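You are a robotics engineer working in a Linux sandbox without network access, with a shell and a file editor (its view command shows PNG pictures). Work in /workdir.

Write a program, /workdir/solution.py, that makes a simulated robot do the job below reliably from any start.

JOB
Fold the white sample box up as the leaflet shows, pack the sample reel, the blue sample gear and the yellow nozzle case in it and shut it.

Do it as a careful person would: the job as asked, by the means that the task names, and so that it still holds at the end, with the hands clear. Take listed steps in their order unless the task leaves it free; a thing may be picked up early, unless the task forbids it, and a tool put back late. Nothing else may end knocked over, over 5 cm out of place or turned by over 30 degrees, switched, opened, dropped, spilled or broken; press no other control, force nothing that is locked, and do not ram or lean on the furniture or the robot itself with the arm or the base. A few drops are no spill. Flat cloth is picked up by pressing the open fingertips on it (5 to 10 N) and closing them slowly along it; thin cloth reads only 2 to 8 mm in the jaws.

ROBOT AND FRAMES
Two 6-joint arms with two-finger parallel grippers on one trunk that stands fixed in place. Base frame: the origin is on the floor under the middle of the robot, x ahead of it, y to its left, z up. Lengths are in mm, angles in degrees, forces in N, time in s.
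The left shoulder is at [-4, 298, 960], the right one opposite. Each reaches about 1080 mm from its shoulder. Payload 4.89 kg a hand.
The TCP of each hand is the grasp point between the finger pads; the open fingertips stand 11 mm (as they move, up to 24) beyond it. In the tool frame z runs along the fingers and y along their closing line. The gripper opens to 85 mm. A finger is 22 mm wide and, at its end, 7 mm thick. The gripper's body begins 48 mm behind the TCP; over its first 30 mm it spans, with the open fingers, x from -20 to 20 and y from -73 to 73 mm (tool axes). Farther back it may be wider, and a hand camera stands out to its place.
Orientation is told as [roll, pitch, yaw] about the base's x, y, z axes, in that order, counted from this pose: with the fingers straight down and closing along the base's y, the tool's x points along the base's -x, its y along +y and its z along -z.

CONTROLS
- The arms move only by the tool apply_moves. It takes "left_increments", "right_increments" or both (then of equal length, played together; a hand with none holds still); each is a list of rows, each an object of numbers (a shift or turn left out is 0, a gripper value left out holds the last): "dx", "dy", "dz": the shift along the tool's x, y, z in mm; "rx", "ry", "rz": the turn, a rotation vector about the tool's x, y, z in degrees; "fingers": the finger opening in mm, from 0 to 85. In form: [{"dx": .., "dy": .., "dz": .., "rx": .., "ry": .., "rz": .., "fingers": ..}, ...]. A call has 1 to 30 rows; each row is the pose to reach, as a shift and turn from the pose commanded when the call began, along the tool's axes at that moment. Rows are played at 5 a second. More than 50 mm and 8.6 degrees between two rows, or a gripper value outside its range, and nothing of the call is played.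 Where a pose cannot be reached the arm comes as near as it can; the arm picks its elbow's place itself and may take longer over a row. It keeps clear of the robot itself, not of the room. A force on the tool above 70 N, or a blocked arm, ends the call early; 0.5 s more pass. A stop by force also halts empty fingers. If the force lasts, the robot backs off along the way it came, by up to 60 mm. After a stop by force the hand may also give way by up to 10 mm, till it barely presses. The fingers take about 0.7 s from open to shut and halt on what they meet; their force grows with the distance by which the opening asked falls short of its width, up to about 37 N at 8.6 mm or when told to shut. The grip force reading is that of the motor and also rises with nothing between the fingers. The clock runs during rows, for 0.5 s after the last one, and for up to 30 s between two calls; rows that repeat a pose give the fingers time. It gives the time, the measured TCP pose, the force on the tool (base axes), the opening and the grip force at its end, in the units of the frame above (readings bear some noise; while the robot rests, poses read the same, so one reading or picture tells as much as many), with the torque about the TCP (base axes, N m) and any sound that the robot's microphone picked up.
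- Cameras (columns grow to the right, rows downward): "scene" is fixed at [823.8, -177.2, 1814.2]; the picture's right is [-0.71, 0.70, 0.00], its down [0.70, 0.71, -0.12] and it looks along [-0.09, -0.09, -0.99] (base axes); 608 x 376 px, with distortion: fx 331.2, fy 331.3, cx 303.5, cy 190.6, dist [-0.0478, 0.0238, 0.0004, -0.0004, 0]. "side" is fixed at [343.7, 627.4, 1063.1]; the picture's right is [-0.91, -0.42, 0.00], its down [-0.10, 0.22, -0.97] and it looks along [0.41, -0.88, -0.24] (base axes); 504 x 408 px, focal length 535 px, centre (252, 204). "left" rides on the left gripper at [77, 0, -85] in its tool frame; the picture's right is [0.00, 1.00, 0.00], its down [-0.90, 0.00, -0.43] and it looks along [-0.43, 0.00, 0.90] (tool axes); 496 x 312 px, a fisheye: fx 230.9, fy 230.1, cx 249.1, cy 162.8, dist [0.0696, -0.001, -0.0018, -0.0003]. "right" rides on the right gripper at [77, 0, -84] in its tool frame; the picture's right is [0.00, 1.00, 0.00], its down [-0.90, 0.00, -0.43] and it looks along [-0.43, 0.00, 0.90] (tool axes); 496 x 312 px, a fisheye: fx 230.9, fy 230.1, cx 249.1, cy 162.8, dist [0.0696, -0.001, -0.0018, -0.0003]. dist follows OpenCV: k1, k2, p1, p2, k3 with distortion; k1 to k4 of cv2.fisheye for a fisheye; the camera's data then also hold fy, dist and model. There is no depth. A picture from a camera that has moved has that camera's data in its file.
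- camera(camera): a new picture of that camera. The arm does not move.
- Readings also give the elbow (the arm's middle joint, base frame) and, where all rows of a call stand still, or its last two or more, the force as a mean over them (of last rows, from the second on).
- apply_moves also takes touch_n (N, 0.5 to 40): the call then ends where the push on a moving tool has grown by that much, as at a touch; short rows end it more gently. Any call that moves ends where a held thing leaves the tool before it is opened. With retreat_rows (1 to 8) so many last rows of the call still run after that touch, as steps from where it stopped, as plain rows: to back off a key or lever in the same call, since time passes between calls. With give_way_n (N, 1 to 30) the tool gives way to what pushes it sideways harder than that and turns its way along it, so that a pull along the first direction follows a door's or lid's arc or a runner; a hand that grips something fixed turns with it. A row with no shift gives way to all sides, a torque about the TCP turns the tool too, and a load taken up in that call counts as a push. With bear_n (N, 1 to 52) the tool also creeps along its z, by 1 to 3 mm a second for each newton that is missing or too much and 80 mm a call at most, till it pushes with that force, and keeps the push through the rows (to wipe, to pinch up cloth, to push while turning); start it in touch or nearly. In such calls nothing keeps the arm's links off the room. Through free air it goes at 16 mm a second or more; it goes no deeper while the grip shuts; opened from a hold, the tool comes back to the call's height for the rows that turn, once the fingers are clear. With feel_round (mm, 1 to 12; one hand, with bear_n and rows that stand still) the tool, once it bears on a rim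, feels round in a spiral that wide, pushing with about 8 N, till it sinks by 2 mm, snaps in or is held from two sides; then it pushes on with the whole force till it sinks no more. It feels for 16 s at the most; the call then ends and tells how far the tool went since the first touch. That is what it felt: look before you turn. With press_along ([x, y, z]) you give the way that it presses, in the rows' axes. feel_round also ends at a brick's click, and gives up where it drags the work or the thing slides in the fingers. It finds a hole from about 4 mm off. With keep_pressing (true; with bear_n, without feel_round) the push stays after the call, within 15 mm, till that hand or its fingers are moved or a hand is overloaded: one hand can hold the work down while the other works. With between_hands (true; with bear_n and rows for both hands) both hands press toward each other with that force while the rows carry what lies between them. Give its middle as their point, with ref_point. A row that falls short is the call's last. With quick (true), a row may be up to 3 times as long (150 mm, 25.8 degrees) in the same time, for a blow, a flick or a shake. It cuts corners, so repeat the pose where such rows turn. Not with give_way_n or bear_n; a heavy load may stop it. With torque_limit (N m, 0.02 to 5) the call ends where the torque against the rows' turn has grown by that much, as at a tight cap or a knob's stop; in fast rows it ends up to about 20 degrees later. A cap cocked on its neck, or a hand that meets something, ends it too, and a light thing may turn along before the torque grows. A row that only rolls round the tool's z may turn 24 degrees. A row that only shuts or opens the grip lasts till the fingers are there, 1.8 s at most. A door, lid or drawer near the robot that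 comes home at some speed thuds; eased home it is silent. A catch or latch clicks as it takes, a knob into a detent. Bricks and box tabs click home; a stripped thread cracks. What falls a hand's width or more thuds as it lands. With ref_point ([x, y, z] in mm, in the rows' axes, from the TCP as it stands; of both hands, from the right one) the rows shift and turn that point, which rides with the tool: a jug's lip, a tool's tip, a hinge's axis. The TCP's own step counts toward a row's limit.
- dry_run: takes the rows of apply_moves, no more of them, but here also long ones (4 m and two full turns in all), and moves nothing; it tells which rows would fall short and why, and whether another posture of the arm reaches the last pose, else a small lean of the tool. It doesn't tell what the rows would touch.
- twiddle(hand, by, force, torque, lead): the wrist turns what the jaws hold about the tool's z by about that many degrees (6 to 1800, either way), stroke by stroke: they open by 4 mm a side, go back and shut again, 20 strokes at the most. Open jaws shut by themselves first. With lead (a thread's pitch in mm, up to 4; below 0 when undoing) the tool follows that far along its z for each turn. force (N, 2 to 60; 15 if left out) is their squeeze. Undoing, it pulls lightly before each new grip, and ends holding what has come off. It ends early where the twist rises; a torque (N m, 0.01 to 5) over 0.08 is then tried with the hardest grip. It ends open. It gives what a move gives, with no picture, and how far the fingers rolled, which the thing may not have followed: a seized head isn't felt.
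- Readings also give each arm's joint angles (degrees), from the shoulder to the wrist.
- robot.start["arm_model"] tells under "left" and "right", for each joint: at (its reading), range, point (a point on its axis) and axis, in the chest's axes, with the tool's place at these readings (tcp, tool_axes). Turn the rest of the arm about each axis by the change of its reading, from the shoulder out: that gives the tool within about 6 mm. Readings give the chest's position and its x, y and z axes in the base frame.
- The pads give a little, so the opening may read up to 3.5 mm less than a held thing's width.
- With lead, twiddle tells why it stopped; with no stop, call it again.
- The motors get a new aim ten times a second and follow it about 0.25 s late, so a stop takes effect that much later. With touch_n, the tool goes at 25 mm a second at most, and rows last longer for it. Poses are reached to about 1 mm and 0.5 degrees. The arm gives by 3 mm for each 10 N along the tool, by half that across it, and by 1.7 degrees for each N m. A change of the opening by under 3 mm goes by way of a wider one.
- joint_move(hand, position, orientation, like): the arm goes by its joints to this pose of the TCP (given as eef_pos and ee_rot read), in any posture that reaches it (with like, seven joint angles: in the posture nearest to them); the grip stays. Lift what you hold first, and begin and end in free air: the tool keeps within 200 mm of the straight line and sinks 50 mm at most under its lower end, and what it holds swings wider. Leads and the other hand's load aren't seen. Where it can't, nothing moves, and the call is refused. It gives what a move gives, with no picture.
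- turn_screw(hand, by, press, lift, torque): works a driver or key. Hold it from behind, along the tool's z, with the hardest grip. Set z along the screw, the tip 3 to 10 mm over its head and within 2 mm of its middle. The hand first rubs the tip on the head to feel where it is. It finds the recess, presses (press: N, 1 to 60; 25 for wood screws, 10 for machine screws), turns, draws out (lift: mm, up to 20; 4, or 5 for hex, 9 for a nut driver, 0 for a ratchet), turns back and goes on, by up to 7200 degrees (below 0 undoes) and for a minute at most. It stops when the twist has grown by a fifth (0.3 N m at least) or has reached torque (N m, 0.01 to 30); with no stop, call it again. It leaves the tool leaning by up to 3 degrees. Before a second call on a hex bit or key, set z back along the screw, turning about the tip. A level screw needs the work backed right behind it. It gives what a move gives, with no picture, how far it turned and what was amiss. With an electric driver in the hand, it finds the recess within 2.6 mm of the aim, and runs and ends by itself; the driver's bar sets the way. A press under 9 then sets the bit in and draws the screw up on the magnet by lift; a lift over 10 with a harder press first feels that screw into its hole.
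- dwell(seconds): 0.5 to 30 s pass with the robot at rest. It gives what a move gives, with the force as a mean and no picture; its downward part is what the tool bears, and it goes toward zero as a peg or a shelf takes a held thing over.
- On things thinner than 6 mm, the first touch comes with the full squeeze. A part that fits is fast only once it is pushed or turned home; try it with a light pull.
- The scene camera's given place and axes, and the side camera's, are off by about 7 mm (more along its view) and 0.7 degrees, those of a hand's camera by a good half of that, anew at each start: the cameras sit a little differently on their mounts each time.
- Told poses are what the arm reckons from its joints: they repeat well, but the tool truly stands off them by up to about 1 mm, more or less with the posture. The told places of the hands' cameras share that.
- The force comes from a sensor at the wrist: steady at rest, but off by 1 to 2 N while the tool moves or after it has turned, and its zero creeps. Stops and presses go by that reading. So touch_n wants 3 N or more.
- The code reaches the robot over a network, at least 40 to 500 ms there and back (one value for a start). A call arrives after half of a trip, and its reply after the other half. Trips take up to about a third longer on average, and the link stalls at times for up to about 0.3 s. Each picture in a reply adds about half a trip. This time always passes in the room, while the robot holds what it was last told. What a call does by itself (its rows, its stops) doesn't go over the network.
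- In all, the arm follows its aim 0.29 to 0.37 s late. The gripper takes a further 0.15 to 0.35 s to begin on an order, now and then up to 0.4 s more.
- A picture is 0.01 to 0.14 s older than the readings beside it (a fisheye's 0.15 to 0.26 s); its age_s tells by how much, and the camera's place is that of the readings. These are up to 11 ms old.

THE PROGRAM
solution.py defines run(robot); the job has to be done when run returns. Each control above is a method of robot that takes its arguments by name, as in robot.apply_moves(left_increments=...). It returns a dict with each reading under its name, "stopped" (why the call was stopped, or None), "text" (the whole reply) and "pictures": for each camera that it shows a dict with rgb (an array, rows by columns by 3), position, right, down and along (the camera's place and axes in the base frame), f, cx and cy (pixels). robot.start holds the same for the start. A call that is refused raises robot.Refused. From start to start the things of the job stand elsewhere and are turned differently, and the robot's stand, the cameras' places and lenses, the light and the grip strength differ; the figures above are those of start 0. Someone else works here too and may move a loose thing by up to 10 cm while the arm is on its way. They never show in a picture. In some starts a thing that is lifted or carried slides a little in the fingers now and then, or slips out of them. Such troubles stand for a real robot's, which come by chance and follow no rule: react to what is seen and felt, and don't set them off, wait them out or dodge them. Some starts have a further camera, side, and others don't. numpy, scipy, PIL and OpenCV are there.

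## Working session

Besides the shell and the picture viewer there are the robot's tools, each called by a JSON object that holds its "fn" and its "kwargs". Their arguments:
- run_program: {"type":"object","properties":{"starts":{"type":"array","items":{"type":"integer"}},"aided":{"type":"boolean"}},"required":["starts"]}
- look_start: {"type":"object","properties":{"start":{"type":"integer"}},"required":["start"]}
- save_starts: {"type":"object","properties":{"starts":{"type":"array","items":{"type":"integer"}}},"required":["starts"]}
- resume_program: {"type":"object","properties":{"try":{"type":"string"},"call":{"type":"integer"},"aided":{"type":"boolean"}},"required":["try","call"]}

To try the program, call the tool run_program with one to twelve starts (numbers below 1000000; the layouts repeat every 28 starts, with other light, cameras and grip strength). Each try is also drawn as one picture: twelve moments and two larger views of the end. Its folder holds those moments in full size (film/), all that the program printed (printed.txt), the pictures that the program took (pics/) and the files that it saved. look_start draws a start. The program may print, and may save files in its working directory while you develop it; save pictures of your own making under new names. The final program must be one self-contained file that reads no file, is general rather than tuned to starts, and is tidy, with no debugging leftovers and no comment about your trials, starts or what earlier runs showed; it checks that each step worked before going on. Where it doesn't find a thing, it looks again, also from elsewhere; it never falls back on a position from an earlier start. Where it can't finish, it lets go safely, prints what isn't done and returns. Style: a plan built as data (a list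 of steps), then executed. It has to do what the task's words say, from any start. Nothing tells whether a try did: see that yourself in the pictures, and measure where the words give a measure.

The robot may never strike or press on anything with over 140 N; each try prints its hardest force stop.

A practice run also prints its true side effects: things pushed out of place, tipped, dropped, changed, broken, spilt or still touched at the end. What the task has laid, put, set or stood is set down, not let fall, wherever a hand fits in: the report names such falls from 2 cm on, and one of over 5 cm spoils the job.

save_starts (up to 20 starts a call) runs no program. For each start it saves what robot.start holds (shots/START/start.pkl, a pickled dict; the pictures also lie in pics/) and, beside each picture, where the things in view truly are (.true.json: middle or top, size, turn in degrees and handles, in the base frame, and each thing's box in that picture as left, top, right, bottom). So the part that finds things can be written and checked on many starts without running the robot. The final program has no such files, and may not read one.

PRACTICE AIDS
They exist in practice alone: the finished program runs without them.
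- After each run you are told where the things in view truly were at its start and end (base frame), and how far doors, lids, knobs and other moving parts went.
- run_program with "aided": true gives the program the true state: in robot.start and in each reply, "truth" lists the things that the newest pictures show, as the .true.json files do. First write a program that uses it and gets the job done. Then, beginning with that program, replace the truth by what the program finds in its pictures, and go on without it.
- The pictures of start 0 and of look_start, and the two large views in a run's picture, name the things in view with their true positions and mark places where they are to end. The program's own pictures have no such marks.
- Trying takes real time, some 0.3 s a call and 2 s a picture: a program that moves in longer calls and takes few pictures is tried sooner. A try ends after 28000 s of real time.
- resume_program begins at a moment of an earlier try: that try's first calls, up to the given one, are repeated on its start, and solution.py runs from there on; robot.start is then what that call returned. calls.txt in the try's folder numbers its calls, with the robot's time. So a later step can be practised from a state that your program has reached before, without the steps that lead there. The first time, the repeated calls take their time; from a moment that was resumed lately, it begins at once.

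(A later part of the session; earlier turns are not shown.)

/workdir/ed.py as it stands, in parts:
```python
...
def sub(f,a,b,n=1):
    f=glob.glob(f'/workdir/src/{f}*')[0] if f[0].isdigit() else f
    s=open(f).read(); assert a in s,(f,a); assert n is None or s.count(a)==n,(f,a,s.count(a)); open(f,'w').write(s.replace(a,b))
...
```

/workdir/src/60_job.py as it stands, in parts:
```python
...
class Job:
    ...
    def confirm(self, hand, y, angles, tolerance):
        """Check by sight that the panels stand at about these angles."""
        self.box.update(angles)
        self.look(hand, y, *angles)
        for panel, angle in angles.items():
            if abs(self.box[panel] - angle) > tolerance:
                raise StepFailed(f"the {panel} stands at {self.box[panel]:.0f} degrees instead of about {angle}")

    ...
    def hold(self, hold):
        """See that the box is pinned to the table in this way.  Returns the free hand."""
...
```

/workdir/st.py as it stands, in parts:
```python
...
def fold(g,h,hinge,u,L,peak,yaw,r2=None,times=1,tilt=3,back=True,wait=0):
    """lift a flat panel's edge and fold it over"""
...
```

```bash
cd /workdir; cat src/70_prepare.py src/75_fold.py
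```

```text
# ---------------------------------------------------------------- steps: getting ready

BLANK_MIDDLE = vec(0, 40, 0)


def find_blank(job):
    """Find the flat blank and the table's edge, from other places if need be."""
    arms = job.arms
    slack = {"x": 20, "y": 20, "z": 30, "yaw": 5}
    for spread in (0, 150, 150):
        if spread:
            arms.shift(LEFT, vec(0, spread, 30))
        shots = arms.shoot("scene", *HANDS)
        for shot in shots:
            box = fit_box(search_box({**FLAT, "z": 0}, shot, span(615, 890, 25)), [shot], slack)
            if well_seen(box, [shot]):
                job.box = fit_box(box, shots, slack, calibrate=True)
                job.edge = find_table_edge(job.box, shots)
                return
    raise StepFailed("the flat box is nowhere to be seen")


def work_place(job):
    return vec(job.edge + EDGE_TO_BOX, WORK_Y, job.box["z"])


def at_work_place(job):
    x, y, _ = box_frame(job.box)[0] - work_place(job)
    return abs(x) < 10 and abs(y) < 25 and abs(wrap(job.box["yaw"])) < 3


def in_the_way(job, sample):
    """Whether the sample lies on the blank or where the blank is going to slide."""
    start = np.concatenate(box_rims(job.box))
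    end = start + work_place(job) + BLANK_MIDDLE - job.to_base(BLANK_MIDDLE)
    swept = cv2.convexHull(np.float32(np.r_[start, end])[:, :2].copy())
    return cv2.pointPolygonTest(swept, tuple(job.samples[sample].centre[:2]), True) > -(sample.length / 2 + 6)


def clear_the_way(job):
    job.stand_by(LEFT)
    for _ in range(len(SAMPLES) + 2):
        survey(job, SAMPLES)
        obstacle = next((sample for sample in SAMPLES if in_the_way(job, sample)), None)
        if obstacle is None:
            return
        pick_up(job, obstacle)
        park(job, obstacle)
    raise StepFailed("a sample still lies in the blank's way")


def drag(job, spots, middle, goal, twist=0.0):
    """Press shut fingers on spots of the card, slide its middle to a goal and turn it about that."""
    arms = job.arms
    for hand, spot in spots.items():
        job.travel(hand, tip_pose(spot + 70 * Z, UPRIGHT, 0))
    for hand in spots:
        if not arms.shift(hand, -95 * Z, step=4, touch_n=3):
            raise StepFailed("the fingers did not reach the card")
    job.box["z"] = np.mean([tip_of(arms.measured(hand))[2] for hand in spots]) - CARD
    shift = (goal - middle) * (1, 1, 0)

    def carried(point, angle):
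        return middle + shift + turn(Z, angle) @ (point - middle)

    arms.play({hand: [arms.aim[hand]] * 5 + [Pose(carried(arms.aim[hand].position, angle), attitude(angle), 0)
                                            for angle in span(0, twist, 6)] for hand in spots}, step=15, bear_n=8)
    job.box.update(zip("xy", carried(box_frame(job.box)[0], twist)), yaw=wrap(job.box["yaw"] + twist))
    arms.play({hand: [shifted(arms.aim[hand], 35 * Z)] for hand in spots})
    for hand in spots:
        arms.settle(hand)


def slide_blank(job):
    """Slide the blank to the work place with one hand, and turn it there with both."""
    both_touched = False
    for _ in range(10):
        job.stand_by(LEFT)
        job.look(RIGHT, BLANK_MIDDLE[1])
        if both_touched and at_work_place(job):
            return
        middle, goal = job.to_base(BLANK_MIDDLE), work_place(job) + BLANK_MIDDLE
        twist = np.clip(-wrap(job.box["yaw"]), -60, 60)
        goal -= X * (20 if abs(twist) == 60 else 0)
        apart = 95 * turn(Z, -twist / 2) @ Y
        if np.linalg.norm(goal - middle) > 60:
            drag(job, {RIGHT: middle}, middle, goal)
        else:
            drag(job, {RIGHT: middle - apart, LEFT: middle + apart}, middle, goal, twist)
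            both_touched = True
    raise StepFailed("the blank does not follow the fingers")


def calibrate_cameras(job):
    """See the blank from several sides with each hand, and correct the cameras' mounts till the views agree."""
    shots = []
    for hand in (RIGHT, LEFT):
        for yaw, height in (80, 120), (80, 300), (-80, 300), (-80, 120), (0, VIEW_HEIGHT):
            job.travel(hand, job.pose(BLANK_MIDDLE + height * Z, attitude(yaw)))
            shots += job.arms.shoot(hand)
        job.stand_by(hand)
    shots += job.arms.shoot("scene")
    job.box = fit_box(job.box, shots, {"x": 10, "y": 10, "yaw": 3}, calibrate=True)
    if not all(well_seen(job.box, [shot]) for shot in shots):
        raise StepFailed("the views of the blank do not agree")


# ---------------------------------------------------------------- steps: folding

RIGHT_ON_FLOOR = Hold(RIGHT, -30, attitude(90, -Y, 35), watch_y=100)
LEFT_ON_FLOOR = Hold(LEFT, 10, attitude(-90, Y, 35), watch_y=-100)
RIGHT_ON_LID = Hold(RIGHT, 140, attitude(90, -Y, 25), watch_y=270)
SETTING_TIME = 10                    # seconds that a crease is held so that it keeps its bend

Fold = namedtuple("Fold", "panel hold along length yaw peak rest seconds")


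def feel_edge(job, hand, place, outward, length, z):
    """Creep along the table toward a panel's edge till it pushes back."""
    arms = job.arms
    before, outward = arms.force(hand), box_frame(job.box)[1] @ outward
    arms.go(hand, place(length + 5, z), place(length + 2, z))
    for radius in np.arange(length, length - 6, -1.5):
        arms.go(hand, *[place(radius, z)] * 3)
        if (arms.force(hand) - before) @ (outward - 0.6 * Z) > 2.5:
            break


def fold_panel(job, fold):
    """Lift a panel by its edge with the side of the shut fingers, and bend it past the angle that it is to keep."""
    arms, panel, hand = job.arms, PANELS[fold.panel], job.hold(fold.hold)
    outward, length = panel.outward, fold.length
    axes = attitude(fold.yaw, -outward, 3)
    corner = (-CORNER * np.sign(axes[:, 0] @ outward), 0)
    crease = outward * panel.hinge + fold.along * Y

    def place(radius, height):
        return job.pose(crease + radius * outward + height * Z, axes, at=corner)

    def lift(angle):
        radius = length - 2 - 0.08 * angle
        return place(radius * cosd(angle), z + radius * sind(angle))

    def push(angle):
        radius = length - 11
        return place(radius * cosd(angle) + sind(angle) - 2, 0.5 + radius * sind(angle) - cosd(angle))

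    z, begin = -1.5, np.clip(job.box[fold.panel] - 12, 0, 55)
    job.travel(hand, place(length + 6, 6 + length * sind(begin)))
    if begin == 0:
        arms.go(hand, place(length + 6, -3), step=2, touch_n=3)
        z = max(job.tip(hand, corner)[2] - 1, -2.5)
        feel_edge(job, hand, place, outward, length, z)
        crease = crease + outward * ((job.tip(hand, corner) - crease) @ outward - length)
    arms.go(hand, *map(lift, span(begin + 5, 60, 5)))
    arms.go(hand, *map(push, span(70, fold.peak, 10)))
    arms.wait(fold.seconds)
    arms.go(hand, *map(push, span(fold.peak, 70, 15)), place(length + 6, 45))
    job.confirm(hand, fold.hold.watch_y, {fold.panel: fold.rest}, 15)


def fold_ear(job, ear, hold, peak, radius):
    """Swing an ear of an upright side inward with the shut fingers."""
    hand = job.hold(hold)
    along, across = PANELS[ear].outward, PANELS[PANELS[ear].parent].outward

    def behind(angle, z=22):
        ahead = -cosd(angle) * across - sind(angle) * along
        point = 82 * across + PANELS[ear].hinge * along + radius * (cosd(angle) * along - sind(angle) * across)
        return job.pose(point - ahead * (1 + np.abs(ahead) @ (CORNER, 7, 0)) + z * Z)

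    job.travel(hand, behind(-55))
    job.arms.go(hand, *map(behind, span(-40, peak, 10)), step=25)
    job.arms.go(hand, *map(behind, span(peak, 75, 15)), behind(75, 77), step=25)
    job.box[PANELS[ear].parent] = 81
    job.confirm(hand, hold.watch_y, {ear: 85}, 35)


def square_sides(job, hand):
    """Nudge both sides upright, so that the front ears lie low enough for the inner wall to pass."""
    for across in (-X, X):
        def beside(distance, z=38):
            return job.pose(across * (distance + CORNER) + vec(0, -40, z))
        job.travel(hand, beside(100), 75)
        job.arms.go(hand, beside(76), step=3, touch_n=3)
        job.arms.go(hand, beside(95), beside(95, 75))
    job.box.update({"near side": 88, "far side": 88})


def on_inner_wall(front, inner, distance, gap):
    """A point just outside the inner wall, with the front wall and the inner wall folded this far."""
    legs = (58, front), (distance, front + inner), (gap, front + inner - 90)
    return -HALF_DEPTH * Y + sum(length * vec(0, -cosd(angle), sind(angle)) for length, angle in legs)


def raise_front_wall(job):
    """Push on the raised inner wall so that it takes the front wall up with it."""
    arms, hand = job.arms, job.hold(LEFT_ON_FLOOR)
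    square_sides(job, hand)

    def place(point):
        return job.pose(point, attitude(90, -Y, 3), at=(-CORNER, 0))

    def push(front, inner):
        return place(on_inner_wall(front, inner, 21, 1) - 0.5 * Z)

    job.travel(hand, place((0, -178, 42)))
    arms.go(hand, place((0, -175, 20)), place((0, -128, 20)), step=10)
    arms.go(hand, *[push(front, np.interp(front, (0, 30, 70), (98, 95, 78))) for front in span(6, 84, 6)])
    arms.go(hand, *[push(84, inner) for inner in (85, 92, 100)])
    arms.go(hand, push(84, 75), push(65, 60), push(45, 45), place((0, -140, 62)), step=10)
    job.confirm(hand, LEFT_ON_FLOOR.watch_y, {"front wall": 44, "inner wall": 43}, 25)


def roll_inner_wall(job):
    """With one finger of the open right hand, roll the inner wall over the ears and down, till both walls
    are between the fingers."""
    arms = job.arms

    def push(front, inner):
        point = on_inner_wall(front, inner, 24, 2.5) + vec(0, 0.5, -1.4)
        return job.pose(point, attitude(0, -Y, 15), 38, at=(0, 24))

    def straddle(z, opening, lean):
        return job.pose((0, -HALF_DEPTH - 1, z), attitude(0, -Y, lean), opening, at=(0, -opening / 2))

    job.travel(RIGHT, shifted(push(40, 50), -30 * box_frame(job.box)[1][:, 1]))
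    arms.go(RIGHT, *[push(front, np.interp(front, (40, 85), (50, 72))) for front in span(40, 85, 5)], step=8)
    strokes = [push(*angles) for angles in ((85, 85), (85, 97), (88, 107), (90, 117), (90, 125))]
    strokes += [straddle(*place) for place in ((32, 30, 10), (26, 26, 6), (22, 20, 2), (22, 12, 0), (22, 7, 0))]
    before = arms.force(RIGHT)
    for pose in strokes:
        arms.go(RIGHT, pose, pose, step=4)
        if (arms.force(RIGHT) - before)[2] > 20:
            raise StepFailed("the inner wall is caught on the ears")
    arms.grip(RIGHT, 18)


def lock_front_wall(job):
    """Roll the inner wall in, pinch the double wall and press on its top till the tabs click into their slots."""
    arms = job.arms
    square_sides(job, job.hold(LEFT_ON_FLOOR))
    roll_inner_wall(job)
    arms.go(RIGHT, job.pose((-38, -67.3, 26), attitude(0, -X, 18), 18), step=8)
    arms.grip(RIGHT, 6)
    job.let_go()
    pressing = attitude(-178, X, 10)
    job.travel(LEFT, job.pose((60, 120, 110), attitude(-90)))
    job.travel(LEFT, job.pose((60, 80, 110), pressing))
    arms.go(LEFT, job.pose((40, -66, 68), pressing, at=(CORNER, 0)))
    arms.shift(LEFT, -25 * Z, step=5, touch_n=4)
    arms.press(LEFT, 22, keep_pressing=True)
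    arms.grip(RIGHT, 0)
    for force in (28, 34):
        if arms.clicks < 2:
            arms.press(LEFT, force, keep_pressing=True)
    arms.shift(LEFT, 35 * Z)
    arms.grip(RIGHT, 18)
    job.travel(LEFT, job.pose((60, 120, 110), attitude(-90)))
    job.stand_by(LEFT)
    job.box.update({"wall top": 87, "inner wall": 93, "near front ear": 90, "far front ear": 90})
    job.confirm(RIGHT, 0, {"front wall": 90}, 12)
    if not arms.clicks:
        raise StepFailed("the tabs did not click into their slots")


def on_lid(back, lid, distance, gap=1):
    """A point just outside the lid, with the back wall and the lid folded this far."""
    legs = (HEIGHT, back), (distance, back + lid), (gap, back + lid - 90)
    return vec(0, HALF_DEPTH, 0.5) + sum(length * vec(0, cosd(angle), sind(angle)) for length, angle in legs)


def behind_lid(job, back, lid, distance=112, lean=55):
    return job.pose(on_lid(back, lid, distance), attitude(-90, Y, lean), at=(-CORNER, 0))


def raise_back_wall(job):
    """Tip the tray by its front wall, get the left fingers under the lid and swing the back wall upright."""
    arms = job.arms
    job.stand_by(LEFT)
    job.let_go()
    job.look(RIGHT, 0)

    def pinch(tilt, opening, z=28):
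        return job.pose(vec(0, -70, 0) + turn(X, tilt) @ (0, 3, z), turn(X, tilt) @ UPRIGHT, opening)

    job.travel(RIGHT, pinch(0, 30, 65))
    if arms.go(RIGHT, pinch(0, 30), step=5, touch_n=4) or not 3 < arms.grip(RIGHT, 0) < 10:
        raise StepFailed("the front wall is not between the fingers")
    job.travel(LEFT, behind_lid(job, 10, 0, 190))
    arms.go(RIGHT, *[pinch(tilt, 0) for tilt in span(4, 20, 4)], carrying=True)
    arms.go(LEFT, behind_lid(job, 14, 0, 100), step=20)
    arms.play({LEFT: [behind_lid(job, 16 + 19 * share, 0, 102 + 10 * share) for share in span(0, 1, 0.25)],
               RIGHT: [pinch(16 - 16 * share, 0) for share in span(0, 1, 0.25)]})
    arms.go(LEFT, *[behind_lid(job, back, 8) for back in span(40, 90, 5)])
    arms.wait(SETTING_TIME)
    arms.go(LEFT, *[behind_lid(job, back, 0) for back in span(85, 25, 5)], behind_lid(job, 25, 0, 190))
    arms.grip(RIGHT, 30)
    job.stand_by(LEFT)
    job.confirm(RIGHT, 0, {"back wall": 40}, 12)
```

```bash
cd /workdir; cat src/80_pack.py src/90_plan.py; cat dev.py mk t8.py devlib.py sv lg ed.py
```

```text
# ---------------------------------------------------------------- steps: packing and shutting

def lies_in_box(job, sample, shot):
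    centre = job.to_base(0 * Y)
    seen = spot_sample(sample, shot, job.box["z"] + CARD, centre - 110, centre + 110)
    return seen is not None and np.all(np.abs(job.to_box(seen.centre)[:2]) < (HALF_WIDTH, HALF_DEPTH))


def pack(job, sample, x, y, yaw):
    """Set a sample down at a place on the box's floor."""
    job.look(RIGHT, 0)
    survey(job, [sample])
    grasp = pick_up(job, sample)
    if grasp.axes[2, 2] > -cosd(1) or grasp.opening != sample.width:
        park(job, sample)
        pick_up(job, sample)
    job.travel(RIGHT, job.pose((x, -130, CARRY_HEIGHT), attitude(yaw)), CARRY_HEIGHT, step=25, carrying=True)
    job.travel(RIGHT, job.pose((x, y, HEIGHT + 10), attitude(yaw)), HEIGHT + 10, step=25, carrying=True)
    set_down(job, sample)
    del job.samples[sample]
    job.look(RIGHT, 0)
    if not lies_in_box(job, sample, job.arms.shoot(RIGHT)[0]):
        raise StepFailed(f"the {sample.name} is not in the box")


def bend_lid_over(job):
    """While the right fingers back the box, raise the lid and roll it forward over its crease."""
    arms = job.arms

    def backing(y):
        return job.pose((0, y, 45), attitude(90, -Y, 50), at=(-CORNER, 0))

    job.travel(RIGHT, backing(-95))
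    arms.go(RIGHT, backing(-HALF_DEPTH), step=5)
    job.travel(LEFT, behind_lid(job, 22, 0, 190))
    arms.go(LEFT, *[behind_lid(job, back, 3) for back in span(22, 85, 5)])
    arms.go(LEFT, behind_lid(job, 84, 0, 16, 40), behind_lid(job, 90, 0, 16, 40), step=10)
    arms.go(LEFT, *[behind_lid(job, 91, lid, 16, 36) for lid in span(8, 55, 4)])
    arms.press(LEFT, 18, keep_pressing=True)
    arms.wait(5)
    arms.go(RIGHT, backing(-110))


def tuck_flap(job):
    """Push the flap inward and down, so that its edge enters behind the front wall."""
    def place(point):
        return job.pose(point, attitude(90, -Y, 20), at=(-CORNER, 0))

    def on_flap(lid, flap, gap=1):
        angle = 90 + lid + flap
        return place(on_lid(90, lid, LID_LENGTH, 0) + turn(X, angle) @ (0, 28, -gap))

    job.arms.go(RIGHT, place((0, -110, 150)), on_flap(54, 60, 25))
    for angles in (54, 62), (56, 72), (58, 82), (60, 92), (62, 102), (64, 110), (66, 110), (70, 106), (74, 102):
        job.arms.go(RIGHT, on_flap(*angles), step=5)
    job.arms.go(RIGHT, place((0, -75, 75)), place((0, -75, 125)), place((0, -25, 125)), step=15)


def shut_lid(job):
    arms = job.arms
    job.look(RIGHT, 0, "back wall")
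    bend_lid_over(job)
    tuck_flap(job)
    arms.go(RIGHT, job.pose((0, -40, HEIGHT), attitude(90)), step=5, touch_n=12)
    arms.wait(SETTING_TIME)
    arms.shift(LEFT, 35 * Z)
    job.stand_by(LEFT)
    job.box.update({"back wall": 90, "flap": 90})
    job.confirm(RIGHT, -130, {"lid": 90}, 5)
    job.stand_by(RIGHT)


# ---------------------------------------------------------------- the plan

Step = namedtuple("Step", "what action arguments", defaults=[()])
ATTEMPTS = 3

PLAN = [
    Step("find the blank", find_blank),
    Step("take the samples out of the blank's way", clear_the_way),
    Step("slide the blank to the work place", slide_box),
    Step("calibrate the cameras", calibrate_cameras),
    Step("fold up the near side", fold_panel, [Fold("near side", RIGHT_ON_FLOOR, 20, 53.3, 0, 152, 89, SETTING_TIME)]),
    Step("fold up the far side", fold_panel, [Fold("far side", RIGHT_ON_FLOOR, 20, 53.3, 0, 152, 89, SETTING_TIME)]),
    Step("fold in the far back ear", fold_ear, ["far back ear", RIGHT_ON_FLOOR, 168, 45]),
    Step("fold in the near back ear", fold_ear, ["near back ear", RIGHT_ON_FLOOR, 168, 45]),
    Step("fold in the far front ear", fold_ear, ["far front ear", LEFT_ON_FLOOR, 165, 48]),
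    Step("fold in the near front ear", fold_ear, ["near front ear", LEFT_ON_FLOOR, 165, 48]),
    Step("lift the inner wall", fold_panel, [Fold("inner wall", LEFT_ON_FLOOR, 0, 52, 90, 100, 43, 0.5)]),
    Step("raise the front wall", raise_front_wall),
    Step("lock the front wall", lock_front_wall),
    Step("crease the flap", fold_panel, [Fold("flap", RIGHT_ON_LID, 0, 47, -90, 100, 60, SETTING_TIME)]),
    Step("crease the near wing", fold_panel, [Fold("near wing", RIGHT_ON_LID, 212, 45, 0, 158, 93, SETTING_TIME)]),
    Step("crease the far wing", fold_panel, [Fold("far wing", RIGHT_ON_LID, 212, 45, 0, 158, 93, SETTING_TIME)]),
    Step("raise the back wall", raise_back_wall),
    Step("pack the reel", pack, [REEL, -11, -26, -90]),
    Step("pack the gear", pack, [GEAR, -11, 30, 90]),
    Step("pack the nozzle case", pack, [CASE, 43, 5, 0]),
    Step("shut the lid", shut_lid),
]


def back_off(job):
    arms = job.arms
    job.holding = None
    for hand in HANDS if job.box else ():
        if job.tip(hand)[2] < VIEW_HEIGHT - 20:
            if arms.measured(hand).opening > arms.aim[hand].opening + 2:
                arms.grip(hand, min(arms.measured(hand).opening + 10, 85))
            arms.shift(hand, -50 * arms.aim[hand].axes[:, 2], step=15)
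            arms.settle(hand)
    for hand in HANDS if job.box else ():
        job.stand_by(hand)


def carry_out(job, step):
    for _ in range(ATTEMPTS):
        try:
            step.action(job, *step.arguments)
            return True
        except StepFailed as failure:
            print(f"Could not {step.what}: {failure}")
            back_off(job)
    return False


def run(robot):
    job = Job(robot)
    for number, step in enumerate(PLAN):
        if not carry_out(job, step):
            print("Not done: " + "; ".join(step.what for step in PLAN[number:]))
            return
    print("The box is folded, packed and shut.")
# dev wrapper: execs src/*.py, logs truth vs estimate, checkpoints job state for resume
import glob,pickle,os,time,sys
for _f in sorted(glob.glob('/workdir/src/*.py')): exec(compile(open(_f).read(),_f,'exec'))
AB={'left side':'near side','right side':'far side','left front ear':'near front ear','right front ear':'far front ear','left back ear':'near back ear','right back ear':'far back ear','front wall':'front wall','wall top':'wall top','inner wall':'inner wall','back wall':'back wall','lid':'lid','left lid wing':'near wing','right lid wing':'far wing','lid flap':'flap'}
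SH=dict(zip(AB.values(),'LS RS LF RF LB RB FW WT IW BW LID LW RW FL'.split()))
class G: job=None; T={}; n=0; ang={}; log=None
def log(*a):
    print(*a,file=G.log,flush=True)
def true_box():
    T=G.T; b=T.get('white sample box')
    if not b: return None
    M={'left side':(-81,0),'right side':(81,0),'front wall':(0,-69.5),'back wall':(0,69.5)}
    A=[(0,0)]+[M[k] for k in M if k in T]; B=[b['centre'][:2]]+[T[k]['pivot'][:2] for k in M if k in T]
    if 'lid' in T and 'back wall' in T and abs(T['back wall']['now'])<3 and abs(T['lid']['now'])<3:
        A+=[(0,122.5),(0,188.7)];B+=[T['lid']['pivot'][:2],T['lid']['centre'][:2]]
    A=np.array(A)@[1,1j];B=np.array(B)@[1,1j]
    a=np.angle(np.sum((B-B.mean())*np.conj(A-A.mean()))) if len(A)>2 else np.radians(b['yaw']); o=B.mean()-A.mean()*np.exp(1j*a)
    return {**FLAT,**G.ang,'x':o.real,'y':o.imag,'z':740,'yaw':np.degrees(a)}
class Proxy:
    def __init__(s,r): s.r=r; s.start=r.start; s.Refused=r.Refused
    def __getattr__(s,k):
        def call(**kw):
            L=getattr(s.r,k)(**kw); G.n+=1; ch=[]
            if 'truth' in L:
                G.T={t['name'].replace('white sample box ',''):t for t in L['truth']}
                for n,m in AB.items():
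                    if n in G.T:
                        v=G.T[n]['now']
                        if abs(v-G.shown.get(m,0))>1.6: ch.append(f"{SH[m]}={v:.0f}"); G.shown[m]=v
                        G.ang[m]=v
                for n,t in G.T.items():
                    if n not in AB and 'centre' in t:
                        v=np.r_[t['centre'],t.get('yaw',0) if 'box' in n or 'case' in n else 0,t.get('tilt',0)]
                        if np.abs(v-G.shown.get(n,0)).max()>1.6: ch.append(n.split()[-1]+str(v.round().astype(int).tolist()).replace(' ','')); G.shown[n]=v
            if k!='camera':
                f=sys._getframe(1); names=[]
                while f and f.f_code.co_name not in('carry_out','run'):
                    if f.f_code.co_name not in('play','go','shift') and 'src' in f.f_code.co_filename: names.append(f.f_code.co_name+(':%d'%f.f_lineno if f.f_code.co_filename[13]>'6' or '65' in f.f_code.co_filename else ''))
                    f=f.f_back
                j=G.job; o=[]
                for h in HANDS:
                    if h+'_increments' in kw or (k=='dwell' and kw['seconds']>1):
                        R=Rotation.from_euler('xyz',L[h+'_ee_rot'],degrees=True).as_matrix()@FINGERS_DOWN; p=vec(*L[h+'_eef_pos'])+R[:,2]*24.2
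                        if j.box: p=j.to_box(p)
                        o.append(f"{h[0].upper()}{p.round(1).tolist()}F{np.round(L[h+'_force'],1).tolist()}w{L[h+'_width']}".replace(' ',''))
                extra=[l.replace('the force on the tool changed by as much as was asked','TOUCH')[:45 if 'as was asked' in l else 140] for l in L['text'].split('\n') if not l.startswith(('stops so','left_','right_','time','chest','left joints allow','right joints allow'))]
                quiet=names and (names[0] in('travel','rise') or 'shoot' in names) and not ch and not extra
                log('.' if quiet else '',f"[{G.n}]",'<'.join(names[:2]),*o,'|',*ch,*extra); G.t=L.get('time')
            return L
        return call
_shoot=Arms.shoot
def shoot(s,*c):
    S=_shoot(s,*c); G.shots=S
    pickle.dump(dict(shots=[(x.name,x.picture,x.mount.copy(),x.hands) for x in S],box=G.job.box and dict(G.job.box),true=true_box(),T=G.T,edge=G.job.edge),open(f'shot{G.n:04d}.pkl','wb')); return S
Arms.shoot=shoot
def cmp(box,panels=()):
    t=true_box()
    if not t: return ' '.join(f"{SH.get(k,k)}={box[k]:.1f}" for k in('x','y','z','yaw',*panels))
    return 'err '+' '.join(f"{k}{wrap(box[k]-t[k]):+.1f}" for k in('x','y','z','yaw'))+' '+' '.join(f"{SH[k]}={box[k]:.0f}({t[k]:.0f})" for k in panels)
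_match=Job.match_box
def match(s,guess,shots,panels):
    b=_match(s,guess,shots,panels)
    if b: c,e=outline_support(b,shots); log(f' LOOK {G.n} {shots[0].name} {c:.0f}/{e:.0f}',cmp(b,panels))
    else: log(f' LOOK {G.n} failed')
    if G.cheat: return true_box()
    return b
Job.match_box=match
_spot=spot_sample
def spot_sample(sample,shot,*a):
    r=_spot(sample,shot,*a); t=next((t for n,t in G.T.items() if n.endswith(sample.name)),None)
    log('. SPOT',G.n,sample.name,shot.name,r and (f"{r.score:.2f}",(r.centre-(t['centre'] if t else 0)).round(1).tolist(),None if sample.round else wrap(r.yaw-(t['yaw'] if t else 0),180))); return r
def run(robot,resume=None,first=0,last=99,attempts=None,cheat=False):
    global ATTEMPTS
    G.cheat=cheat
    if attempts: ATTEMPTS=attempts
    G.log=open('log.txt','a'); G.n=0; G.shown={}; G.ang={}; G.T={}; G.t=0
    P=Proxy(robot)
    if 'left_eef_pos' not in P.start: P.start=robot.dwell(seconds=.5); G.n=1
    job=G.job=Job(P)
    if resume:
        d=pickle.load(open('/workdir/runs/'+resume.replace(':','_start')+f'/step{first}.pkl','rb')); G.n+=d.pop('n')
        job.arms.mounts=d.pop('mounts'); job.arms.clicks=d.pop('clicks'); job.arms.aim={h:Pose(*p) for h,p in d.pop('aim').items()}
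        job.samples={SAMPLES[i]:Sighting(*s) for i,s in d.pop('samples').items()}; h=d.pop('holding'); job.holding=h and globals()[h]; job.__dict__.update(d)
    for i,step in list(enumerate(PLAN))[first:last+1]:
        d={k:v for k,v in job.__dict__.items() if k not in('arms',)}
        d.update(n=G.n,mounts=job.arms.mounts,clicks=job.arms.clicks,aim={h:tuple(p) for h,p in job.arms.aim.items()},samples={SAMPLES.index(k):tuple(v) for k,v in job.samples.items()},holding=next((k for k,v in globals().items() if job.holding and v is job.holding),None))
        pickle.dump(d,open(f'step{i}.pkl','wb'))
        log(f'STEP {i} call {G.n} t={G.t} {step.what}',cmp(job.box) if job.box and i<5 else '',' '.join(f"{SH[k]}={v:.0f}" for k,v in G.ang.items() if abs(v)>1.5) if i in(10,12,16,20) else '')
        if i==last: break
        if not carry_out(job,step): log('FAILED',step.what); print('FAILED',i); return
    log('END',G.n,G.t,' '.join(f"{SH[k]}={v:.0f}" for k,v in G.ang.items() if abs(v)>1.5))
#!/bin/bash
# mk "args" : dev solution ; mk final : the real one
if [ "$1" = final ]; then cat /workdir/src/*.py > /workdir/solution.py; else
cat > /workdir/solution.py <<F
import sys
sys.path.insert(0,'/workdir')
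import dev
def run(robot): dev.run(robot,$1)
F
fi
from devlib import *
run=sys.argv[1]; job=Job.__new__(Job)
for a in sys.argv[2:]:
    n,*P=a.split(','); d=saved(run,n); t=d['true']; t0=time.time(); g={**d['box'],'z':741}
    b=job.match_box(g,d['shots'],P)
    print(n,b and (np.round(outline_support(b,d['shots'])),[round(float(b[k]-t[k]),1) for k in('x','y','yaw')],[(round(b[k]),t[k]) for k in P]),round(time.time()-t0,1))
import pickle,json,sys,time,glob,os
for f in sorted(glob.glob('/workdir/src/*.py')): exec(compile(open(f).read(),f,'exec'))
from camlib import load
from mont import mont
def spheres_of(d):
    return [s for h in HANDS for s in hand_spheres(vec(*d[h+'_eef_pos']),Rotation.from_euler('xyz',d[h+'_ee_rot'],degrees=True).as_matrix()@FINGERS_DOWN,d[h+'_width'])]
def start_shots(s):
    d=pickle.load(open(f'/workdir/shots/{s}/start.pkl','rb')); T={}
    for f in glob.glob(f'/workdir/shots/{s}/pics/*.true.json'): T.update({t['name']:t for t in json.load(open(f))['things']})
    return {n:Shot(n,p,np.zeros(6),spheres_of(d)) for n,p in d['pictures'].items()},T
def draw(s,box,k=1.,reach=1.5):
    im=s.rgb[:,:,::-1].copy(); im[...,0]+=60*(1-s.clear); im=cv2.resize(np.uint8(im.clip(0,255)),None,fx=k,fy=k)
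    o=trace_outline(s,box_rims(box),reach)
    for p,w in zip(o.pixel,o.strength): cv2.circle(im,tuple(np.int32((p+.5)*k*8-4).tolist()),8,(0,int(255*w),int(255*(1-w))),-1,cv2.LINE_AA,3)
    return im
def saved(run,n):
    d=pickle.load(open(rundir(run)+f'/shot{int(n):04d}.pkl','rb'))
    d['shots']=[Shot(*s) for s in d['shots']]; return d
def wire(s,box,k=1.):
    im=draw(s,box,k)
    for r in box_rims(box): cv2.polylines(im,[np.int32((s.project(r)+.5)*k*8-4)],True,(255,128,0),1,cv2.LINE_AA,3)
    return im
def rundir(run): return min(glob.glob('/workdir/runs/'+run.replace(':','_start')+'*'),key=len)
#!/usr/bin/env python3
# sv run mode(t=true,b=believed,w=true wire,n=none) scale n...
import sys; sys.path.insert(0,'/workdir')
from devlib import *
run,mode,k=sys.argv[1],sys.argv[2],float(sys.argv[3]); ims=[];L=[]
for n in sys.argv[4:]:
    r=run
    if '@' in n: r,n=n.split('@')
    d=saved(r,n)
    for s in d['shots']:
        if mode=='t': s.mount=np.zeros(6)
        ims.append(cv2.resize(np.uint8(s.rgb[:,:,::-1]),None,fx=k,fy=k) if mode=='n' else (wire if mode=='w' else draw)(s,d['box'] if mode=='b' else d['true'],k)); L.append(f'{r}:{n} {s.name}')
mont(ims,'/workdir/v/a.png',min(len(ims),int(1600/500/k)),1,L)
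#!/bin/bash
# lg run [from step] [to step] : log without quiet lines
d=$(ls -d /workdir/runs/${1/:/_start}* | sort -V | head -1); awk -v a=${2:-0} -v b=${3:-99} '/^STEP/{s=$2} s>=a&&s<=b' $d/log.txt | grep -v '^\.' | cut -c1-${W:-220}
import glob
def sub(f,a,b,n=1):
    f=glob.glob(f'/workdir/src/{f}*')[0] if f[0].isdigit() else f
    s=open(f).read(); assert a in s,(f,a); assert n is None or s.count(a)==n,(f,a,s.count(a)); open(f,'w').write(s.replace(a,b))
def between(f,a,b,new):
    f=glob.glob(f'/workdir/src/{f}*')[0] if f[0].isdigit() else f
    s=open(f).read(); i=s.index(a); j=s.index(b,i) if b else len(s); open(f,'w').write(s[:i]+new+s[j:])
```

```bash
cd /workdir; python - <<'E'
from ed import *
sub('90','slide_box','slide_blank')
sub('90','212, 45,','212, 47,',2)
E
python t8.py 030 "86,near side" "99,far side"; python t8.py 031:27 "122,far side" "132,far back ear" "139,near back ear" 153 "160,far front ear" "167,near front ear" "180,inner wall" "196,front wall,inner wall" "239,front wall" "263,flap" "289,far wing" "313,back wall"; cat t2.py
```

```text
86 (array([ 981., 1096.]), [-3.8, -0.6, -0.6], [(92, 89.2)]) 0.2
99 (array([1035., 1297.]), [-4.2, -0.6, -0.7], [(117, 89.2)]) 0.2
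122 (array([526., 630.]), [0.3, 0.7, -0.1], [(87, 88.1)]) 0.2
132 (array([591., 669.]), [1.3, 0.9, -0.3], [(93, 90.3)]) 0.2
139 (array([672., 758.]), [0.3, 0.7, -0.6], [(90, 87.9)]) 0.2
153 (array([481., 589.]), [-2.3, -0.3, 1.4], []) 0.0
160 (array([627., 687.]), [1.2, 0.5, 0.2], [(83, 84.0)]) 0.2
167 (array([657., 746.]), [0.9, 0.3, 0.1], [(84, 84.6)]) 0.2
180 (array([655., 717.]), [0.8, 0.7, 0.3], [(44, 43.4)]) 0.2
196 (array([888., 987.]), [1.3, 1.4, 0.2], [(36, 44.9), (60, 44.3)]) 1.5
239 (array([ 971., 1176.]), [-0.2, 1.8, -0.4], [(86, 89.5)]) 0.3
263 (array([438., 487.]), [-4.5, 1.4, -0.8], [(64, 60.5)]) 0.2
289 (array([343., 426.]), [2.3, 0.4, 0.8], [(94, 92.2)]) 0.2
313 (array([815., 973.]), [0.8, 0.1, 0.1], [(41, 39.2)]) 0.2
from devlib import *
ims=[]
for s in range(28):
    S,T=start_shots(s); t=time.time()
    b=search_box(dict(FLAT,z=0),S['scene'],span(615,890,25)); t1=time.time()-t
    b=fit_box(b,[S['scene']],dict(x=20,y=20,z=30,yaw=5)); tr=T['white sample box']
    e=lambda b:np.round([b['x']-tr['centre'][0],b['y']-tr['centre'][1],b['z']-740,wrap(b['yaw']-tr['yaw'])],1)
    sh=[S[k] for k in('scene','left','right')]; su=outline_support(b,sh[:1])
    b2=fit_box(b,sh,dict(x=20,y=20,z=30,yaw=5),True)
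    print(s,e(b),np.round(su),e(b2),np.round(outline_support(b2,sh)),[round(find_table_edge(b2,x)) for x in (sh,sh[:1],sh[1:2],sh[2:])],round(t1,1),round(time.time()-t,1))
    if s in(1,4,12,25): ims+=[draw(x,b2)[:312,:496] for x in sh]
mont(ims,'v/a.png',3,1,['']*len(ims))
```

```bash
cd /workdir; ./sv 030 t 1.5 86 99 031:27@196 031:27@263; python t2.py > /tmp/t2.txt 2>&1 & sleep 1; cp v/a.png v/b.png
```

```text
(no output)
```

View /workdir/v/b.png

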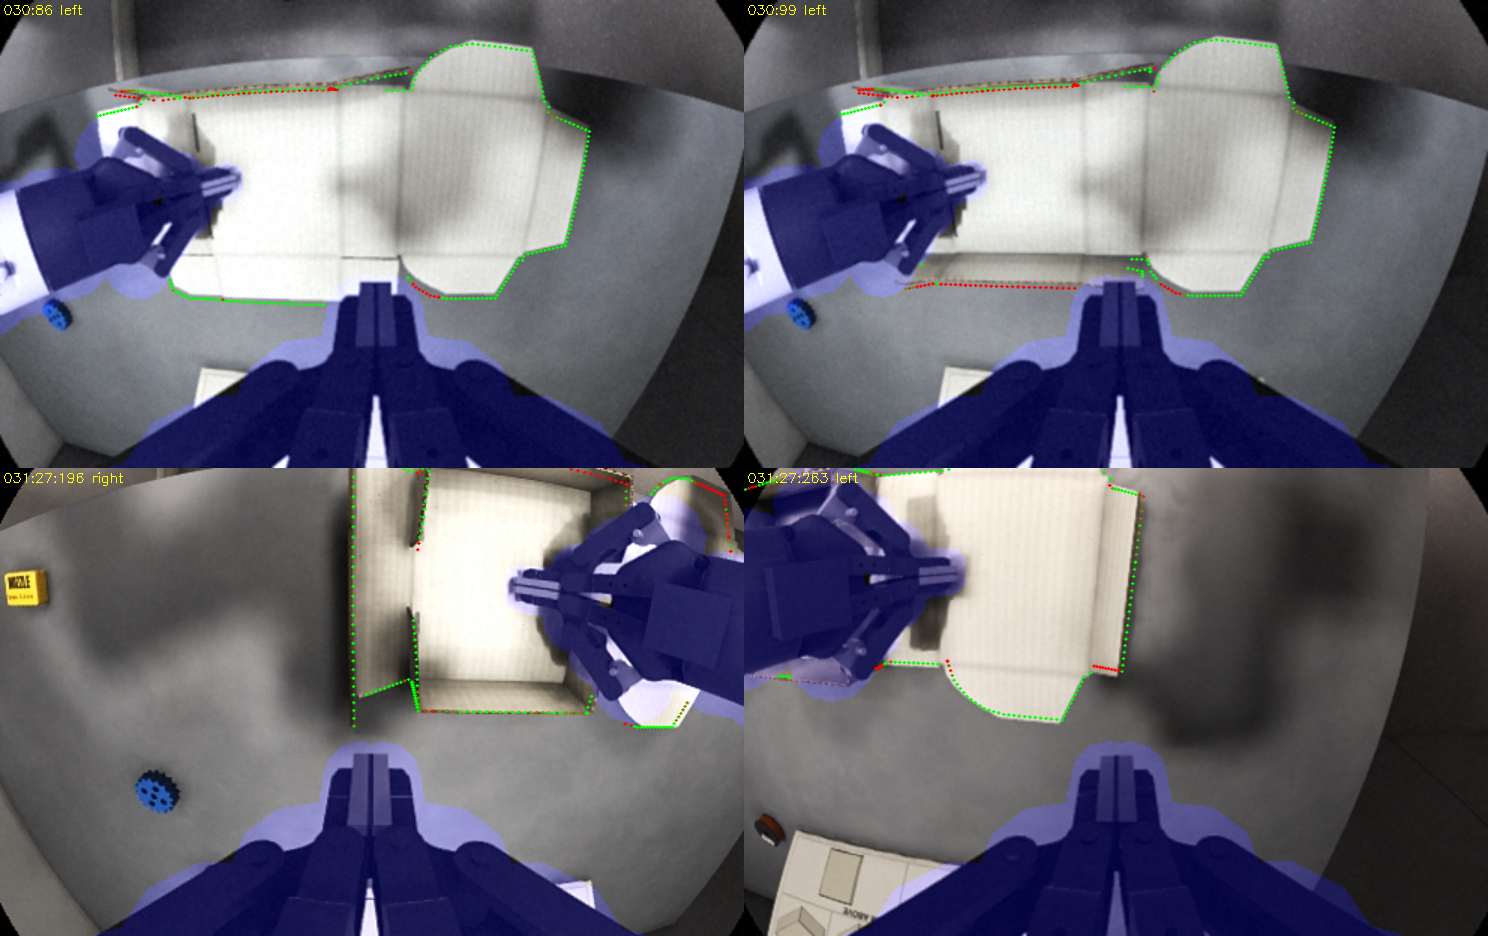

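```bash
cd /workdir; python - <<'E'
from ed import *
sub('75','''    job.confirm(hand, fold.hold.watch_y, {fold.panel: fold.rest}, 15)''','''    job.box.update({ear: EAR_SPLAY for ear in FLAT if PANELS[ear].parent == fold.panel})
    job.confirm(hand, fold.hold.watch_y, {fold.panel: fold.rest}, 15)''')
sub('75','''keeps its bend

''','''keeps its bend
EAR_SPLAY = -12                      # the ears bend outward as their side is pressed over

''')
E
./mk 'attempts=1'; sleep 120; cat /tmp/t2.txt
```

```text
0 [13.1 22.3  5.8 -0.1] [440. 440.] [-1.9  3.7  3.7 -0.1] [1346. 1346.] [602, 604, 602, 602] 4.4 4.6
1 [4.1 6.8 1.8 0.7] [427. 429.] [-0.1 -0.6 -1.8  0.2] [1553. 1562.] [505, 397, 503, 485] 4.3 4.6
2 [3.9 3.4 8.1 0.2] [597. 598.] [-1.9 -1.2 -0.   0.3] [1543. 1550.] [553, 553, 551, 551] 4.3 4.5
3 [-1.9  4.6  4.4 -0.4] [478. 478.] [-7.9  1.1  1.4 -0.3] [1196. 1200.] [597, 597, 595, 597] 4.3 4.5
4 [ -1.  -14.1  -7.5   0.4] [462. 462.] [-2.7  1.1 -3.6  0.3] [1487. 1489.] [502, 500, 502, 500] 4.2 4.5
5 [ 1.3  1.8 12.2  0. ] [585. 585.] [ 0.4 -0.3  2.9 -0.3] [1646. 1649.] [454, 454, 456, 454] 4.2 4.4
6 [ -9.6   8.9 -14.1   0.1] [402. 402.] [-3.9  2.4 -4.6 -0.2] [1394. 1394.] [451, 451, 451, 451] 4.3 4.5
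7 [-0.3  5.4 21.3  0.4] [362. 362.] [-3.9  6.5 11.3  0.4] [1325. 1330.] [498, 500, 498, 490] 4.2 4.5
8 [-6.9 13.8  6.8  0.1] [419. 419.] [-5.1 -5.4  2.3 -0.1] [1444. 1449.] [451, 451, 453, 451] 4.3 4.5
9 [ 4.6  1.8 15.  -0.7] [384. 384.] [-3.4 -0.7  7.9 -0.5] [1317. 1320.] [552, 552, 550, 552] 4.2 4.5
10 [ -0.3 -16.3  -2.   -0.3] [366. 366.] [ 0.6 -4.1 -4.6 -0.3] [1529. 1548.] [406, 152, 406, 404] 4.3 4.6
11 [-8.8  4.7  3.3  0.1] [443. 451.] [-2.5  0.3  1.8 -0.2] [1616. 1624.] [504, 504, 504, 502] 4.3 4.5
12 [10.6 -0.3 -6.7 -0.9] [360. 360.] [ 0.  -0.1 -4.6 -0.5] [1382. 1383.] [456, 456, 456, 454] 4.3 4.6
13 [-6.1 -4.3 -3.   1. ] [385. 385.] [-4.  -1.8  2.   0.2] [1098. 1098.] [502, 502, 502, 500] 4.2 4.5
14 [-9.3  7.7  7.4  0.6] [465. 465.] [-7.5  1.1  5.7  0.5] [1195. 1199.] [549, 549, 549, 547] 4.3 4.5
15 [10.6 17.8 23.1  1.3] [600. 600.] [-2.1  6.7  9.1  0.7] [1336. 1338.] [553, 555, 551, 551] 4.3 4.6
16 [-8.3  8.4  7.5  0.3] [361. 361.] [-3.5  1.1  8.  -0.5] [1449. 1450.] [451, 451, 451, 449] 4.3 4.6
17 [-3.9  5.   4.8  1.3] [542. 542.] [-3.3 -0.8  3.5  0.7] [1185. 1185.] [603, 603, 601, 603] 4.3 4.6
18 [ 2.3 -7.4 -4.  -0.2] [535. 535.] [ 0.8 -0.  -0.4 -0.4] [1547. 1547.] [406, 404, 406, 404] 4.4 4.6
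19 [ 2.3 -8.3 14.4 -0.8] [434. 454.] [-0.  -2.1  5.  -0.7] [1527. 1549.] [405, 405, 405, 405] 4.3 4.6
20 [-13.3   3.4  -5.6  -0.3] [561. 564.] [-3.   1.2 -5.9 -0.7] [1464. 1468.] [602, 602, 602, 590] 4.4 4.6
21 [-6.1 -7.7  9.7  0. ] [573. 573.] [-7.1 -5.5  5.6  0.5] [1380. 1380.] [548, 548, 548, 550] 4.3 4.5
22 [-2.6  6.6  7.7  0.3] [420. 420.] [-0.4  0.8  1.4 -0.1] [1681. 1683.] [405, 405, 405, 405] 4.3 4.6
23 [-0.2  3.8 -0.4 -0.9] [372. 382.] [-2.6 -0.4  2.  -0.8] [1387. 1403.] [403, 403, 403, 405] 4.4 4.7
24 [18.3 -6.5 -3.7  0.7] [610. 610.] [-1.  -1.  -1.4  0.3] [1312. 1312.] [603, 605, 603, 603] 4.2 4.4
25 [ 7.9 -9.2 -2.2 -0.2] [440. 442.] [-4.1 -0.5  1.   0.1] [1659. 1662.] [401, 401, 401, 401] 4.4 4.6
26 [-5.5 19.1 10.9 -0.6] [435. 435.] [-4.5  3.3 -0.  -0.3] [1282. 1287.] [451, 451, 453, 453] 4.6 4.8
27 [ -2.5  -1.7 -12.    0.6] [476. 476.] [-0.3  1.5 -2.3  0.5] [1438. 1448.] [553, 555, 555, 553] 4.7 4.9
```

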